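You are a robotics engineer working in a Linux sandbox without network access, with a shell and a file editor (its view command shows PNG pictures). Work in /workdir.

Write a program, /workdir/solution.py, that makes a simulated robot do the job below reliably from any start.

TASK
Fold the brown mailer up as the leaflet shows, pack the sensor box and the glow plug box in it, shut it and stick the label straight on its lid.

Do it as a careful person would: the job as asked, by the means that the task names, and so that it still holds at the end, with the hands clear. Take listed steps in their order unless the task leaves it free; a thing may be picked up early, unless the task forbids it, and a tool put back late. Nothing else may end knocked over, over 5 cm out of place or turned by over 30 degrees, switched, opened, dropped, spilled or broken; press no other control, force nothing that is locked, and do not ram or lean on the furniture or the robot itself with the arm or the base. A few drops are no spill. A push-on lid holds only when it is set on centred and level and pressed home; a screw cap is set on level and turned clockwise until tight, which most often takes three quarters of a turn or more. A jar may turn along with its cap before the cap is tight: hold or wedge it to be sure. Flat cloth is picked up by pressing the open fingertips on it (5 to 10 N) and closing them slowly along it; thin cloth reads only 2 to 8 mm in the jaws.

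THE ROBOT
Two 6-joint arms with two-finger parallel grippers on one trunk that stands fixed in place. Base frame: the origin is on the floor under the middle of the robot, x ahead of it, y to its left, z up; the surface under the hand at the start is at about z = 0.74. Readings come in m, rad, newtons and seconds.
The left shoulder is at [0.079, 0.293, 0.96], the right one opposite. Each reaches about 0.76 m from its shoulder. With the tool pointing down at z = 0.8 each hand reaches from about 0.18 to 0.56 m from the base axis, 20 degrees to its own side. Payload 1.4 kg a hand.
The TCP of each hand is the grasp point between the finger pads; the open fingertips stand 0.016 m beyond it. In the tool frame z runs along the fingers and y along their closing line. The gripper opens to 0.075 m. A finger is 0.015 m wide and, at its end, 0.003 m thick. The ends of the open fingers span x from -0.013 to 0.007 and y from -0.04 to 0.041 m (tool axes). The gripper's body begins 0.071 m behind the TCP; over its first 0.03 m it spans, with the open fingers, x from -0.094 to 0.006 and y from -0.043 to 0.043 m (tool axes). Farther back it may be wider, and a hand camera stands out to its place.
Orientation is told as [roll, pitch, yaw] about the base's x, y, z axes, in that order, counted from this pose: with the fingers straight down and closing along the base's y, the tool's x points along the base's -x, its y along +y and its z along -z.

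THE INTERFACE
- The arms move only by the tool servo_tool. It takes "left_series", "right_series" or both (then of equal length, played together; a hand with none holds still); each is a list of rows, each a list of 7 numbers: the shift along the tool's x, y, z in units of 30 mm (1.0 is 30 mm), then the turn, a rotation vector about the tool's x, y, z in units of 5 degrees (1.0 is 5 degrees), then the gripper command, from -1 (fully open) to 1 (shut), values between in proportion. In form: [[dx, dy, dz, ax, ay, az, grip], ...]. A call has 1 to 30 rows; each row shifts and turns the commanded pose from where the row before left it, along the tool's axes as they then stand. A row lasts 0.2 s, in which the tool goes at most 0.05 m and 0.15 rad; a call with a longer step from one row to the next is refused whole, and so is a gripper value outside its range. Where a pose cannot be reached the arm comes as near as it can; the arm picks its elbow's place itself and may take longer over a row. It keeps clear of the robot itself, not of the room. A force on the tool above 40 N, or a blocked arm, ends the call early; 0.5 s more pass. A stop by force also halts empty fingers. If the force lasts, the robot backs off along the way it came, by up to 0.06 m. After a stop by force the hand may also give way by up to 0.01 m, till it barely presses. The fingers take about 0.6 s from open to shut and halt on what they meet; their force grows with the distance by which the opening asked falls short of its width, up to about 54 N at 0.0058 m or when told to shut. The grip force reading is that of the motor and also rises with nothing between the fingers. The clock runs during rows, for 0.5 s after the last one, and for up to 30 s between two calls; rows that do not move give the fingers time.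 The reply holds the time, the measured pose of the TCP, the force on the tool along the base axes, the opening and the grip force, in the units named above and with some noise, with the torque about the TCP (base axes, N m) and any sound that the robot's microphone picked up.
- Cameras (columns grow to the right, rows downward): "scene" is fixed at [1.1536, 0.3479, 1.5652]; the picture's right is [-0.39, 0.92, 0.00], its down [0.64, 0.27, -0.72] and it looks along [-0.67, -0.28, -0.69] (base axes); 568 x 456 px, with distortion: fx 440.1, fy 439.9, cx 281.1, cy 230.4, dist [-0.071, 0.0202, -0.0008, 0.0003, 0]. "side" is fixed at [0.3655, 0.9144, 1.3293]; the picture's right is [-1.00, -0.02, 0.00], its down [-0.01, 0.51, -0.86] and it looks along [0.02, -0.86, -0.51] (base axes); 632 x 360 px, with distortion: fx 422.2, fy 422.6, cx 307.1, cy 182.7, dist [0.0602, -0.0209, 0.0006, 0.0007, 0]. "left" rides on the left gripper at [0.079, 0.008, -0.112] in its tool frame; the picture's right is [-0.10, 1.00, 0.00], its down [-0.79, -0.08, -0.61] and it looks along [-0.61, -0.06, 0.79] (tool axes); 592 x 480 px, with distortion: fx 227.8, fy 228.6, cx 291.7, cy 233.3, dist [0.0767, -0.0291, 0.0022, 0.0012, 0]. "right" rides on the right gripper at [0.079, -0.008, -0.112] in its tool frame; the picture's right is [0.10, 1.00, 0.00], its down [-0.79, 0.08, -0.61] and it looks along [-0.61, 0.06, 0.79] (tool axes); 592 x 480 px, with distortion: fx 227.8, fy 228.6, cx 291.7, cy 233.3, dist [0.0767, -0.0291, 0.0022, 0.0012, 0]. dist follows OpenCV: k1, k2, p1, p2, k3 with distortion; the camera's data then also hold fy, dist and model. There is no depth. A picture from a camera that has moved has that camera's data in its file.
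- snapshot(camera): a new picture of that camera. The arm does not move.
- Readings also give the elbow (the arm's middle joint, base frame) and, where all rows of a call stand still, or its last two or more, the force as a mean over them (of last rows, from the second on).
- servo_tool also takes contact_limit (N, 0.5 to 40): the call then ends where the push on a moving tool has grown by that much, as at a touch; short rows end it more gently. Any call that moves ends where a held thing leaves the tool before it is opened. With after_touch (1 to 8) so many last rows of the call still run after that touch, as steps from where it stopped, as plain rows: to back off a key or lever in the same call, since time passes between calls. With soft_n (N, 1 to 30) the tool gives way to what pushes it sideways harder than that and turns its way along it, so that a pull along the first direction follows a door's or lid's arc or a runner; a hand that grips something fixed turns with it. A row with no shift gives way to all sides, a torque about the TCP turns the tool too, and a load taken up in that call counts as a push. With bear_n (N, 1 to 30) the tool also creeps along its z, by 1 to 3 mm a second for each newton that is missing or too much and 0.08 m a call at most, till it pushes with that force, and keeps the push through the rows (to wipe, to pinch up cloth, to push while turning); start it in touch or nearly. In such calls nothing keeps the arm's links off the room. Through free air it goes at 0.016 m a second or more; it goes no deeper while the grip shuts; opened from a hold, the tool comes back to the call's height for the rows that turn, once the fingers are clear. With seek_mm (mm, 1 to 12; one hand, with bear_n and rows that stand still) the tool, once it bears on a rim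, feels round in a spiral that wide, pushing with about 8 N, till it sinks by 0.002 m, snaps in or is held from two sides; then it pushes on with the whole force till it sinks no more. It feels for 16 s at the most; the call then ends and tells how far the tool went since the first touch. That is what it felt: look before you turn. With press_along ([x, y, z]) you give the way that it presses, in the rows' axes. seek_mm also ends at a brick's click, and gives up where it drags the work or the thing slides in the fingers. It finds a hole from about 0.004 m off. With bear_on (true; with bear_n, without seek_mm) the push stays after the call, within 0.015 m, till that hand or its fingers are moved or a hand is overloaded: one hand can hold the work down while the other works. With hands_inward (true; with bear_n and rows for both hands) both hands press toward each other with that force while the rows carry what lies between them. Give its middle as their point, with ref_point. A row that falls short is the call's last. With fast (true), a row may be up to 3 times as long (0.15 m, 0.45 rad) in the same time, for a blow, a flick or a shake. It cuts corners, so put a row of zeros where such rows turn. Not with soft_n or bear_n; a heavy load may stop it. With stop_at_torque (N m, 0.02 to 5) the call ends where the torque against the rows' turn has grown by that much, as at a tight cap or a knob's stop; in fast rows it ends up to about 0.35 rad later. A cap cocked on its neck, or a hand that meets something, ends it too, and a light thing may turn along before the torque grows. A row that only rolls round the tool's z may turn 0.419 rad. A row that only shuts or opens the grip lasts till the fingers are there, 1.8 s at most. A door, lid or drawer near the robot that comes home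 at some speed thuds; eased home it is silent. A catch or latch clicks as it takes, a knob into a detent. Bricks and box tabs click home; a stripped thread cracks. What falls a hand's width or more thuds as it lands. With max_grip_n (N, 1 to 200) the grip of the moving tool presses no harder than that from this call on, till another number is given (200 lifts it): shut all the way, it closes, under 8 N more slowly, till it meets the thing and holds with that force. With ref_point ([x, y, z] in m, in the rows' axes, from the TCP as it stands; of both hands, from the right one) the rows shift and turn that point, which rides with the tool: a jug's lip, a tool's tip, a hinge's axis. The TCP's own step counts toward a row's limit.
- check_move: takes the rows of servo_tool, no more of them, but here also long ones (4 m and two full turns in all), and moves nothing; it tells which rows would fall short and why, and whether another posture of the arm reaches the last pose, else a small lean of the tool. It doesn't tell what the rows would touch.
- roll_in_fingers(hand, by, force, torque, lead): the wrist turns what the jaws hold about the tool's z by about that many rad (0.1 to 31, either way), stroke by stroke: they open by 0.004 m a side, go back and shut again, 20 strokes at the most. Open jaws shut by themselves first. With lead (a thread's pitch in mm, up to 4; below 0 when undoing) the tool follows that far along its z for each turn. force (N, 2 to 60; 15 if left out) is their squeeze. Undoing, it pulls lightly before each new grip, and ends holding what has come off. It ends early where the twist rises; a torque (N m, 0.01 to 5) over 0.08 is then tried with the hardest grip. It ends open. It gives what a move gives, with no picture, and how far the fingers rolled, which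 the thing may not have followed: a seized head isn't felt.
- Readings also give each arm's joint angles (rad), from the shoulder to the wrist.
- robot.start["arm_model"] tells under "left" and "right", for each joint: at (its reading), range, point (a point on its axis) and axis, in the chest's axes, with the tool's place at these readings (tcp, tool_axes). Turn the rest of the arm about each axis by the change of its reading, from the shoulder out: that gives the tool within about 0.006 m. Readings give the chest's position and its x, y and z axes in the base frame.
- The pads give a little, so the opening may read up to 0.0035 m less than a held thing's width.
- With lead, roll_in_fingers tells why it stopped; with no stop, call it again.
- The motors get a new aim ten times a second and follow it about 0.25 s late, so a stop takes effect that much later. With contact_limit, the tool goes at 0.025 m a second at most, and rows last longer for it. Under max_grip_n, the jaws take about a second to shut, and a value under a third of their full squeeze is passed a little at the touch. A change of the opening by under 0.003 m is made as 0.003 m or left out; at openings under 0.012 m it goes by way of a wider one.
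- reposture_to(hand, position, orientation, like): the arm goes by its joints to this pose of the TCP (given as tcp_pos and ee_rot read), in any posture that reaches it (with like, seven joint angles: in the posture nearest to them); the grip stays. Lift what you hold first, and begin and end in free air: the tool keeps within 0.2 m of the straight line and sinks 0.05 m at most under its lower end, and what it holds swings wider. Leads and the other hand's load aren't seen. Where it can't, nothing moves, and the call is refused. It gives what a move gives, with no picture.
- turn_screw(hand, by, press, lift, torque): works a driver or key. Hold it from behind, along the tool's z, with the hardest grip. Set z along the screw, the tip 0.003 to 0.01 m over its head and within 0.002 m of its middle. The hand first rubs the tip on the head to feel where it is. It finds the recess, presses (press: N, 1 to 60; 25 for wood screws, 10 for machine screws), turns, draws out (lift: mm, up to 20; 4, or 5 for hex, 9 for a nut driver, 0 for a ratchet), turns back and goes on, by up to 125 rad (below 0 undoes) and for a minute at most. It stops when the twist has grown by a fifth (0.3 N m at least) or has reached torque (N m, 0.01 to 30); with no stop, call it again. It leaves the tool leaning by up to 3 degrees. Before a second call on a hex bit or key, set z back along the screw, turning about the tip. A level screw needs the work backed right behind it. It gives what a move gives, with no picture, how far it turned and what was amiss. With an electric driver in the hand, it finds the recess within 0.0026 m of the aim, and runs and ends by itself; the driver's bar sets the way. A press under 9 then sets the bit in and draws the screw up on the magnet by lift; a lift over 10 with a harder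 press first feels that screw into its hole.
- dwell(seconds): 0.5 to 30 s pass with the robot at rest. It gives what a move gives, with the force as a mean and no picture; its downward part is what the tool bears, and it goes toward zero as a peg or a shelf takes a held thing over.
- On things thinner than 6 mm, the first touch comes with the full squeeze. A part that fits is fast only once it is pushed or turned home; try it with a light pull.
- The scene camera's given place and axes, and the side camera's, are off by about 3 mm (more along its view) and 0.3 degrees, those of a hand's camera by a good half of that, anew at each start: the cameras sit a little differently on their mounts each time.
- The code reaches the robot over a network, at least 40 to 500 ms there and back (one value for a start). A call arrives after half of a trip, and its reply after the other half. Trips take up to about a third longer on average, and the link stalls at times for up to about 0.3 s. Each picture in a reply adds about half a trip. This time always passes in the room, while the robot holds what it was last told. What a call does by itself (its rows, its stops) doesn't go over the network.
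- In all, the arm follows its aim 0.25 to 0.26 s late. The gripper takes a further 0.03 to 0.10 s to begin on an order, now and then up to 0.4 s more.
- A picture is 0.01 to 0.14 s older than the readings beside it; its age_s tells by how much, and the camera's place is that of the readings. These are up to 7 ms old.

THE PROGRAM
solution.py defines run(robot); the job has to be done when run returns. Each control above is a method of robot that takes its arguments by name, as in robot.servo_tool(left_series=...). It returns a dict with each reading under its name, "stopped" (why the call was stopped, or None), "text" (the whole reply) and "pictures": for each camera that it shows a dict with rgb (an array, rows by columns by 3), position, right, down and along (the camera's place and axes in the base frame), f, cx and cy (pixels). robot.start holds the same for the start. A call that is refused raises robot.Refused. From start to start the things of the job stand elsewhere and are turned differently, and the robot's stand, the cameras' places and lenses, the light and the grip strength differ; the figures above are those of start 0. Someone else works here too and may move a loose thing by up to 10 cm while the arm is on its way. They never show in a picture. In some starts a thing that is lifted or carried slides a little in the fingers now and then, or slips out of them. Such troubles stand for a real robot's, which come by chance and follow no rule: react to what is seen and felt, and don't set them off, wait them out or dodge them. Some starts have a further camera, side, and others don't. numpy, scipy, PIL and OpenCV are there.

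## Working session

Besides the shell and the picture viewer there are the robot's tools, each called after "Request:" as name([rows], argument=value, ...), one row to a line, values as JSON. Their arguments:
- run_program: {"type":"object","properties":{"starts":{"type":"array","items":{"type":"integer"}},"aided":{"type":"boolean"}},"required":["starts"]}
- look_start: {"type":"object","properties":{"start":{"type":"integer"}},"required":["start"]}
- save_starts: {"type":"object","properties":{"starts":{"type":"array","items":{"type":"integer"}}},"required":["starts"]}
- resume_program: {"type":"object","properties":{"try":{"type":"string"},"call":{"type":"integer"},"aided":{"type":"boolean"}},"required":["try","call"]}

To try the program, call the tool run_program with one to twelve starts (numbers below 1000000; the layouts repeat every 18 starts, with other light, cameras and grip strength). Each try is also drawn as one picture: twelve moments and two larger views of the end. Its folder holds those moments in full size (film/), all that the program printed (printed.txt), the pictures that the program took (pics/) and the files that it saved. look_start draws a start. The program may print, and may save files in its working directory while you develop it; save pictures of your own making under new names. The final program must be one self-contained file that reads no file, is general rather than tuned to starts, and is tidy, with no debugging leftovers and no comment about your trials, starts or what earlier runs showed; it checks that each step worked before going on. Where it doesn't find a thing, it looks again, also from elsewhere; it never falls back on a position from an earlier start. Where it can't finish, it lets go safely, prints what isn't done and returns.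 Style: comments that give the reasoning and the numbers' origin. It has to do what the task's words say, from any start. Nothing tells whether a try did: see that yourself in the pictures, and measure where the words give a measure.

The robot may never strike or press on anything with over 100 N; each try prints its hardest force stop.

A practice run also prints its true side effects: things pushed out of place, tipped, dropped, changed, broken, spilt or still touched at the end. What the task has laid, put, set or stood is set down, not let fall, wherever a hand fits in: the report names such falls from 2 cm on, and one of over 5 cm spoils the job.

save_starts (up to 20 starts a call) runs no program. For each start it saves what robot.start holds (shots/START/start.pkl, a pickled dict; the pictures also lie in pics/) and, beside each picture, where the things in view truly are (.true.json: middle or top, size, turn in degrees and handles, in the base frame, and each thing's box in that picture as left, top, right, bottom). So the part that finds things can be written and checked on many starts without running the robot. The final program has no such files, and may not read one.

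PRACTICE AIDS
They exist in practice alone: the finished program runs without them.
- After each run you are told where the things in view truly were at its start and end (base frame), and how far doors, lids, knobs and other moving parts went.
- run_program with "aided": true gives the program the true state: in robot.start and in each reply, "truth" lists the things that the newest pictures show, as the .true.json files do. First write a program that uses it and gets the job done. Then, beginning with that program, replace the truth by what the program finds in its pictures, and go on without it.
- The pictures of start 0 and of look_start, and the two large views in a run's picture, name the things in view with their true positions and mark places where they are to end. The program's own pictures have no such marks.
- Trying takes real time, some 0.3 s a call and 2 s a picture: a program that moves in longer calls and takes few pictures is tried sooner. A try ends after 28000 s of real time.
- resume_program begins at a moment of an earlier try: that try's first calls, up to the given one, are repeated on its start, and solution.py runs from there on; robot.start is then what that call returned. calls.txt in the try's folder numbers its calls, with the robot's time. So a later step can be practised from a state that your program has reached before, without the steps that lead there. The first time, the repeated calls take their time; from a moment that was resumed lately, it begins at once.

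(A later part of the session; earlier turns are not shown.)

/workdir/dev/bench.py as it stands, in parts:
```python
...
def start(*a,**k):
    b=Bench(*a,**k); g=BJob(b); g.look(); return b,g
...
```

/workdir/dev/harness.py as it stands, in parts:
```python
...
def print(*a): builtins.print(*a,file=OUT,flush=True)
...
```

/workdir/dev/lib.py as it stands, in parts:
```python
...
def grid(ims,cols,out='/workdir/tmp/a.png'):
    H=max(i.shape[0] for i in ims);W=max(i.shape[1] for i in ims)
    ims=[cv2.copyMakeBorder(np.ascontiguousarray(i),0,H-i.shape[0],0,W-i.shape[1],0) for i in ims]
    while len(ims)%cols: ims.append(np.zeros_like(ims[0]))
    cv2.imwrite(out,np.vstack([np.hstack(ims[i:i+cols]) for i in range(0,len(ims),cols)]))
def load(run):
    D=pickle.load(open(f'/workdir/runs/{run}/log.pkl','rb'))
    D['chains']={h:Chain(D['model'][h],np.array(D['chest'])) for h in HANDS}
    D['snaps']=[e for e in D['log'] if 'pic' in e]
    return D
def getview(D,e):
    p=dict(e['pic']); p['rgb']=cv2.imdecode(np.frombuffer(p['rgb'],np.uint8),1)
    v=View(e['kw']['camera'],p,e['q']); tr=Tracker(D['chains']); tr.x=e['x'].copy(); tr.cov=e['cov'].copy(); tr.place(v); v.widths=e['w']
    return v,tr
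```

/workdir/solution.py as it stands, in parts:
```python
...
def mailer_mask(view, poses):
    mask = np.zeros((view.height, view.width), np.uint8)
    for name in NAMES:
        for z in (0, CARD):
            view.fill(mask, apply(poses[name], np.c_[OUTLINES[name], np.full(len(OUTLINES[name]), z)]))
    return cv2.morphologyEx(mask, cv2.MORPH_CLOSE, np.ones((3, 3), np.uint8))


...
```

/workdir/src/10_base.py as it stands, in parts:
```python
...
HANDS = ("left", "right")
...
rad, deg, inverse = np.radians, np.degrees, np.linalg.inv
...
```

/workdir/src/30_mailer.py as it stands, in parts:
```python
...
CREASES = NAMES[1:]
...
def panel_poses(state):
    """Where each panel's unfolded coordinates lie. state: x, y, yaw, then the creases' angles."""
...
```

```bash
cd /workdir && grep -v "pinched\|rocked\| ear [lr]\|rolled\|wing  \|bent\|tuck [l0-9]\|pinch" runs/060_start2/full.txt | sed 's/ w[0-9.]*\/[0-9.]*//; s/[lr] off.*|/|/; s/look [0-9.]*//; s/ t=[0-9]*//; s/room.*//' | cut -c1-110 | awk '{$1=$1};1' | tr '\n' ' ' | sed 's/==/\n==/g'; cat dev/lib.py dev/show.py dev/gaze.py
```

```text
[27] cal [75.5 99.5 76.4 80.4 75.5 58.5 76.6 96.4 76.7 76.6 77.4 61.7] (429,-93,-69) true (432,-97,-69) [31] 
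== moving the glow plug box out of the way [42] taken 1 10 [55] 
== moving the sensor box out of the way [66] taken 1 0 [79] 
== lifting the front flap's edge to [387.5 0. ] -30 [91] (398,12,-28) [102] stroked | (400,14,-29) front=4 [108] 
== lifting the front flap's edge [116] stroked | (402,20,-29) front=45 [122] front=18 
== lifting the tuck flap's edge [132] stroked | (404,14,-28) tuck=42 [138] (401,13,-28) tuck=17 
== raising the back wall [187] peak | (402,11,-28) back=144 lid=-14 LBE=-20 RW=-7 [193] (384,7,-27) back=80 lid=-0 tuck=19 LFE=1 LBE=-9 RW=-1 
== raising the front wall [222] peak | front=147 LFE=-28 RFE=-28 RBE=-9 [228] front=88 LFE=-13 RFE=-13 
== lifting the right inner flap's edge [239] stroked | (376,12,-27) RI=41 [245] RI=16 
== lifting the left inner flap's edge to [475. -20.] -75 [266] (475,-24,-76) [276] stroked | LI=42 [282] LI=16 
== folding the left front ear [309] ear | (473,-24,-76) front=90 LFE=145 [315] LFE=86 
== folding the left back ear [334] ear | back=76 LFE=100 LBE=143 [340] LFE=86 LBE=85 
== rolling the left wall [352] righted | front=91 back=93 lid=-4 LBE=91 TILT 1 z 0.743 [389] !! heard: click, click [398] (473,-23,-75) LO=90 LT=82 LI=98 
== folding the right front ear [431] ear | (474,-27,-75) LI=99 RFE=146 [437] (474,-27,-76) RFE=86 
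== folding the right back ear to [450. 60.] -105 [460] (448,57,-106) back=88 tuck=16 LT=81 LI=98 [488] ear | LI=100 RFE=100 RBE=141 [494] RFE=86 RBE=84 
== rolling the right wall [536] !! stopped in row 3 (right hand): the held thing left the tool; the commanded pose is now the measure [539] !! stopped in row 6 (right hand): the held thing left the tool; the commanded pose is now the measure [549] back=89 RO=90 RI=98 
== packing the glow plug box to [412.5 60. ] -45 [575] (411,61,-45) front=90 LI=99 [586] taken 1 0 [604] glow(-9,-1,0) tilt 0 
== making [617] glow(-11,-26,0) tilt 0 
== packing the sensor box [627] taken 1 0 [642] sens(-10,21,-1) tilt 0 
== bending the tuck to [362.5 140. ] -80 [662] (360,140,-81) [691] back=89 lid=-2 tuck=50 
== folding the right wing [715] back=90 lid=-2 RW=97 
== folding the left wing [754] LW=95 
== shutting the lid to [375. 60.] -105 [779] (373,58,-105) front=90 [812] tuck | lid=31 tuck=115 [823] shut | front=89 lid=92 tuck=88 [830] 
== sticking the label on to [375. 20.] -65 [845] (371,15,-56) glow(-62,15,-49) tilt 0 sens(-25,47,-50) tilt 0 [856] label taken | [869] label laid | [891] label [21.4 1.3 68. ] -1 [0.806, 0.81] [896] label [21.4 1.3 68. ] -1 [0.806, 0.81] finished 896 1150.0 
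== ckpt end call 896 import glob, pickle, sys, json, os
sys.path.insert(0,'/workdir/tmp')
for _f in sorted(glob.glob('/workdir/src/*.py')): exec(compile(open(_f).read(),_f,'exec'))
np.set_printoptions(precision=2,suppress=True,linewidth=200)
def draw(view,state,sc=1):
    im=cv2.resize(view.rgb[:,:,::-1],None,fx=sc,fy=sc,interpolation=cv2.INTER_CUBIC); poses=panel_poses(state)
    frames = np.array([poses[name] for name in NAMES])[RIM_OWNER]
    P = np.einsum("nij,nj->ni", frames[:, :3, :3], RIM_PLACE) + frames[:, :3, 3]
    hid=hidden_by_panels(poses,view.eye,P,RIM_OWNER)
    for uv in view.project(P[~hid]): cv2.circle(im,tuple((((uv+0.5)*sc-0.5)*8).astype(int)),4,(255,0,0),-1,cv2.LINE_AA,3)
    return im
def grid(ims,cols,out='/workdir/tmp/a.png'):
    H=max(i.shape[0] for i in ims);W=max(i.shape[1] for i in ims)
    ims=[cv2.copyMakeBorder(np.ascontiguousarray(i),0,H-i.shape[0],0,W-i.shape[1],0) for i in ims]
    while len(ims)%cols: ims.append(np.zeros_like(ims[0]))
    cv2.imwrite(out,np.vstack([np.hstack(ims[i:i+cols]) for i in range(0,len(ims),cols)]))
def load(run):
    D=pickle.load(open(f'/workdir/runs/{run}/log.pkl','rb'))
    D['chains']={h:Chain(D['model'][h],np.array(D['chest'])) for h in HANDS}
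    D['snaps']=[e for e in D['log'] if 'pic' in e]
    return D
def getview(D,e):
    p=dict(e['pic']); p['rgb']=cv2.imdecode(np.frombuffer(p['rgb'],np.uint8),1)
    v=View(e['kw']['camera'],p,e['q']); tr=Tracker(D['chains']); tr.x=e['x'].copy(); tr.cov=e['cov'].copy(); tr.place(v); v.widths=e['w']
    return v,tr
import sys; sys.path.insert(0,'/workdir/dev')
from lib import *
# show.py run cols size [first last] [cams]   -> crops about the mailer for fixed cameras
D=load(sys.argv[1]); cols=int(sys.argv[2]); size=int(sys.argv[3]); lo=int(sys.argv[4]) if len(sys.argv)>4 else 0; hi=int(sys.argv[5]) if len(sys.argv)>5 else 1e9
cams=sys.argv[6].split(',') if len(sys.argv)>6 else None; span=float(sys.argv[7]) if len(sys.argv)>7 else 0.2
ims=[]
for e in D['snaps']:
    if not lo<=e['n']<=hi or (cams and cams!=['all'] and e['kw']['camera'] not in cams): continue
    v,tr=getview(D,e); im=v.rgb[:,:,::-1]
    if v.camera not in HANDS:
        c=np.r_[tr.x[:2],0.79]; uv=v.project(c); r=span*v.focal[0]/np.linalg.norm(c-v.eye); s=size/(2*r)
        im=cv2.warpAffine(im,np.array([[s,0,size/2-s*uv[0]],[0,s,size*0.4-s*uv[1]]]),(size,int(size*0.8)),flags=cv2.INTER_CUBIC)
    else: im=cv2.resize(im[::-1,::-1],(size,int(size*0.8)),interpolation=cv2.INTER_AREA)
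    im=im.copy(); cv2.putText(im,f"{e['n']} {v.camera} {e['tag']}",(3,14),0,0.5,(0,0,255),2); ims.append(im)
print(len(ims)); grid(ims,cols)
import sys; sys.path.insert(0,'/workdir/dev')
from lib import *
# gaze.py run cols size first last thing halfspan(m) [cams]: upright crops about a thing
D=load(sys.argv[1]); ims=[]; T={}; W=int(sys.argv[3])
for e in D['snaps']:
    for t in e['truth'] or []: T[t['name']]=t
    if not int(sys.argv[4])<=e['n']<=int(sys.argv[5]) or len(sys.argv)>8 and e['kw']['camera'] not in sys.argv[8]: continue
    v,tr=getview(D,e); c=np.array(T[sys.argv[6]]['centre']) if sys.argv[6]!='m' else np.r_[tr.x[:2],0.81]; f=unit(c-v.eye); r=unit(np.cross(f,Z)); d=np.cross(f,r)
    g=np.stack(np.meshgrid(np.linspace(-1,1,W),np.linspace(-.75,.75,W*3//4)),-1)*float(sys.argv[7])/np.linalg.norm(c-v.eye)
    uv=v.project(v.eye+f+g[...,:1]*r+g[...,1:]*d).astype('f4'); im=cv2.remap(v.rgb[:,:,::-1].copy(),uv[...,0],uv[...,1],cv2.INTER_CUBIC)
    cv2.putText(im,f"{e['n']} {v.camera} {e['tag']}",(3,14),0,0.5,(0,0,255),2); ims.append(im)
grid(ims,int(sys.argv[2]))
```

```bash
cd /workdir && cat > dev/pics.py <<'EOF'
import sys; sys.path.insert(0,'/workdir/dev')
from lib import *
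# pics.py run cols scale n n n ...  (whole pictures)
D=load(sys.argv[1]); ims=[]; sc=float(sys.argv[3]); want=[]
for a in sys.argv[4:]: a=list(map(int,a.split('-'))); want+=range(a[0],a[-1]+1)
for e in D['snaps']:
    if e['n'] in want:
        v,tr=getview(D,e); im=v.rgb[:,:,::-1]; im=im[::-1,::-1] if v.camera in HANDS else im
        im=cv2.resize(im,None,fx=sc,fy=sc,interpolation=cv2.INTER_AREA); cv2.putText(im,f"{e['n']} {v.camera} {e['tag']}",(3,14),0,0.5,(0,0,255),2); ims.append(im)
grid(ims,int(sys.argv[2]))
EOF
python3 dev/pics.py 060_start2 4 0.62 312-315 337-340 546-549 712-715; python3 - <<'EOF'
import pickle,glob
for i in range(18):
    s=pickle.load(open(f'/workdir/shots/{i}/start.pkl','rb')); print(i,{c:([round(x,2) for x in p['position']],p['rgb'].shape[:2],round(p['f'])) for c,p in s['pictures'].items() if c in('scene','side')}, s['pictures']['left']['rgb'].shape[:2],round(s['pictures']['left']['f']))
EOF
```

```text
0 {'scene': ([np.float64(1.15), np.float64(0.35), np.float64(1.57)], (456, 568), 440), 'side': ([np.float64(0.37), np.float64(0.91), np.float64(1.33)], (360, 632), 422)} (480, 592) 228
1 {'scene': ([np.float64(0.34), np.float64(0.77), np.float64(1.54)], (456, 568), 386), 'side': ([np.float64(0.05), np.float64(-1.12), np.float64(1.31)], (360, 632), 478)} (480, 592) 228
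2 {'scene': ([np.float64(0.08), np.float64(-0.97), np.float64(1.78)], (456, 568), 570), 'side': ([np.float64(0.12), np.float64(0.79), np.float64(1.07)], (360, 632), 478)} (480, 592) 228
3 {'scene': ([np.float64(-0.12), np.float64(1.12), np.float64(1.64)], (456, 568), 570), 'side': ([np.float64(-0.05), np.float64(-1.04), np.float64(1.28)], (360, 632), 478)} (480, 592) 228
4 {'scene': ([np.float64(-0.17), np.float64(1.03), np.float64(2.2)], (456, 568), 570), 'side': ([np.float64(-0.06), np.float64(1.24), np.float64(1.21)], (360, 632), 478)} (480, 592) 228
5 {'scene': ([np.float64(0.29), np.float64(-0.76), np.float64(1.5)], (456, 568), 524), 'side': ([np.float64(0.12), np.float64(0.92), np.float64(1.27)], (360, 632), 432)} (480, 592) 228
6 {'scene': ([np.float64(0.28), np.float64(-0.71), np.float64(1.43)], (456, 568), 461), 'side': ([np.float64(0.21), np.float64(0.97), np.float64(1.09)], (360, 632), 461)} (480, 592) 228
7 {'scene': ([np.float64(0.97), np.float64(0.28), np.float64(1.55)], (456, 568), 478), 'side': ([np.float64(0.18), np.float64(-0.73), np.float64(1.08)], (360, 632), 478)} (480, 592) 228
8 {'scene': ([np.float64(0.18), np.float64(-0.76), np.float64(1.59)], (456, 568), 504), 'side': ([np.float64(0.37), np.float64(0.95), np.float64(1.13)], (360, 632), 454)} (480, 592) 228
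9 {'scene': ([np.float64(1.2), np.float64(-0.0), np.float64(1.85)], (456, 568), 570), 'side': ([np.float64(0.24), np.float64(-0.82), np.float64(1.12)], (360, 632), 478)} (480, 592) 228
10 {'scene': ([np.float64(0.94), np.float64(-0.35), np.float64(1.62)], (456, 568), 470), 'side': ([np.float64(0.03), np.float64(-1.01), np.float64(1.12)], (360, 632), 478)} (480, 592) 228
11 {'scene': ([np.float64(-0.08), np.float64(-0.78), np.float64(1.84)], (456, 568), 570), 'side': ([np.float64(-0.13), np.float64(1.21), np.float64(1.4)], (360, 632), 478)} (480, 592) 228
12 {'scene': ([np.float64(0.42), np.float64(0.86), np.float64(1.36)], (456, 568), 414), 'side': ([np.float64(0.15), np.float64(1.66), np.float64(1.28)], (360, 632), 478)} (480, 592) 228
13 {'scene': ([np.float64(0.17), np.float64(0.56), np.float64(1.65)], (456, 568), 469), 'side': ([np.float64(0.19), np.float64(-1.18), np.float64(1.26)], (360, 632), 478)} (480, 592) 228
14 {'scene': ([np.float64(0.25), np.float64(0.76), np.float64(1.49)], (456, 568), 510), 'side': ([np.float64(0.74), np.float64(0.87), np.float64(1.08)], (360, 632), 472)} (480, 592) 228
15 {'scene': ([np.float64(0.18), np.float64(0.8), np.float64(1.4)], (456, 568), 500), 'side': ([np.float64(0.16), np.float64(-0.82), np.float64(1.13)], (360, 632), 478)} (480, 592) 228
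16 {'scene': ([np.float64(0.19), np.float64(0.73), np.float64(1.42)], (456, 568), 570), 'side': ([np.float64(0.11), np.float64(-0.93), np.float64(1.13)], (360, 632), 478)} (480, 592) 228
17 {'scene': ([np.float64(0.1), np.float64(0.75), np.float64(1.37)], (456, 568), 417), 'side': ([np.float64(0.19), np.float64(-0.9), np.float64(1.29)], (360, 632), 458)} (480, 592) 228
```

View /workdir/tmp/a.png

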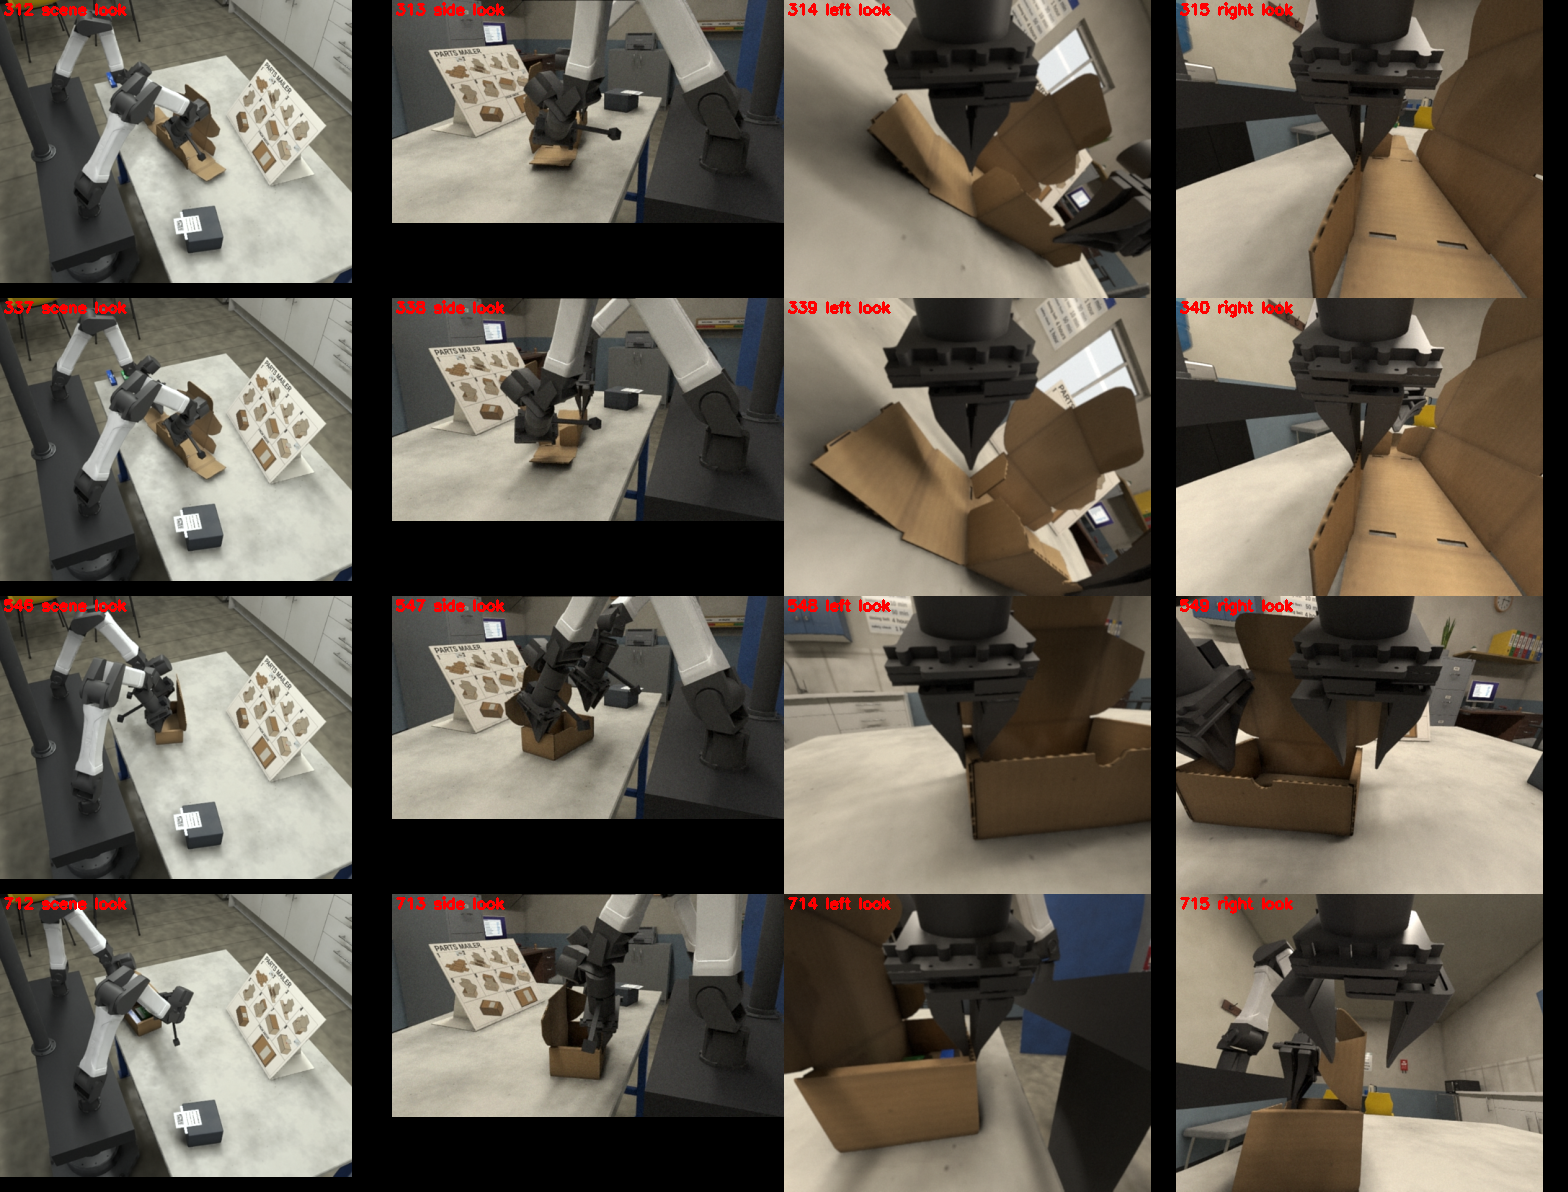

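```bash
cd /workdir && ls -d runs/*/ | while read d; do [ -f $d/log.pkl ] && echo -n "$(basename $d):$(du -m $d/log.pkl | cut -f1) "; done; echo
cat >> dev/lib.py <<'EOF'
TRUE={n:'brown mailer '+{'front':'front wall','back':'back wall','tuck':'tuck flap'}.get(n,n).replace('outer','outer wall').replace('inner','inner wall').replace('top','wall top').replace('wing','lid wing') for n in CREASES}
def short(n): return ''.join(w[0] for w in n.split()).upper() if ' ' in n else n
def groups(D):
    """runs of consecutive snapshots with the true state"""
    out=[]; T={t['name']:t for t in (D['start'] or {}).get('truth') or []} if D.get('start') else dict(min(D['ckpt'].values(),key=lambda s:s['n'])['truth'])
    for e in D['snaps']:
        if not(out and out[-1]['n']==e['n']-1 and out[-1]['tag']==e['tag'] and e['kw']['camera'] not in [s['kw']['camera'] for s in out[-1]['snaps']]): out.append(dict(snaps=[],tag=e['tag'],fresh=set()))
        g=out[-1]; g['snaps'].append(e); g['n']=e['n']; T={**T,**{t['name']:t for t in e['truth'] or []}}; g['fresh']|={t['name'] for t in e['truth'] or []}; g['T']=T; m=T['brown mailer']
        g['true']=np.r_[m['centre'][:2],rad(m['yaw']),[rad(T.get(TRUE[n],{}).get('now',0)) for n in CREASES]]
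    return out
EOF
cat > tmp/c1.py <<'EOF'
import sys; sys.path.insert(0,'/workdir/dev')
from lib import *
ims=[]
for run in sys.argv[1:]:
    D=load(run); H={}
    for g in groups(D):
        if g['tag']!='look': continue
        for e in g['snaps']:
            v,tr=getview(D,e); m=mailer_mask(v,panel_poses(g['true'])); L=np.log(cv2.GaussianBlur(v.rgb.astype('f4'),(0,0),0.8)+6); w=L[...,0]-L[...,2]; gr=L[...,1]-(L[...,0]+L[...,2])/2; li=L.mean(-1)
            for k,s in enumerate([cv2.erode(m,np.ones((7,7)))>0,(cv2.dilate(m,np.ones((61,61)))>0)&(cv2.dilate(m,np.ones((13,13)))==0)]):
                H[v.camera,k,0]=H.get((v.camera,k,0),0)+np.histogram2d(li[s],w[s],[100,170],[[2.3,5.6],[-0.4,1.3]])[0]
                H[v.camera,k,1]=H.get((v.camera,k,1),0)+np.histogram2d(gr[s],w[s],[100,170],[[-0.2,0.3],[-0.4,1.3]])[0]
    for c in('scene','side','left','right'):
        for j in(0,1):
            f=lambda k:np.log1p(H[c,k,j])/np.log1p(H[c,k,j].max())*255 if (c,k,j) in H else np.zeros((100,170))
            im=np.dstack([f(1),f(1)*0.7,f(0)]).astype('u1')[::-1].copy(); im[:,[40,90,140]]=90; ims.append(im)
grid(ims,8)
EOF
time python3 tmp/c1.py 060_start2 060_start7 054_start0 051_start13
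```

```text
003_start16:11 005_start5:10 006_start5:6 007_start5:2 008_start5:2 009_start5:7 010_start5:5 011_start5:5 012_start5:7 013_start5:4 014_start5:4 015_start5:3 016_start5:2 017_start5:5 018_start5:5 019_start5:1 020_start5:2 021_start5:7 022_start5:6 023_start1:6 024_start1:31 025_start1:13 026_start1:20 027_start1:12 028_start1:6 030_start1:12 031_start1:11 032_start1:10 033_start1:5 034_start1:12 035_start1:9 036_start1:10 037_start1:3 038_start1:3 039_start1:4 040_start1:1 041_start1:3 042_start1:3 043_start1:5 044_start1:12 045_start1:7 046_start1:7 047_start1:14 048_start1:6 049_start1:1 050_start1:6 051_start0:54 051_start13:63 051_start7:49 052_start13:137 052_start7:132 053_start13:20 054_start0:95 054_start7:71 055_start0:1 056_start7:1 057_start0:9 058_start7:21 059_start0:15 060_start2:99 060_start7:117 
real	0m17.219s
user	0m16.793s
sys	0m0.443s
```

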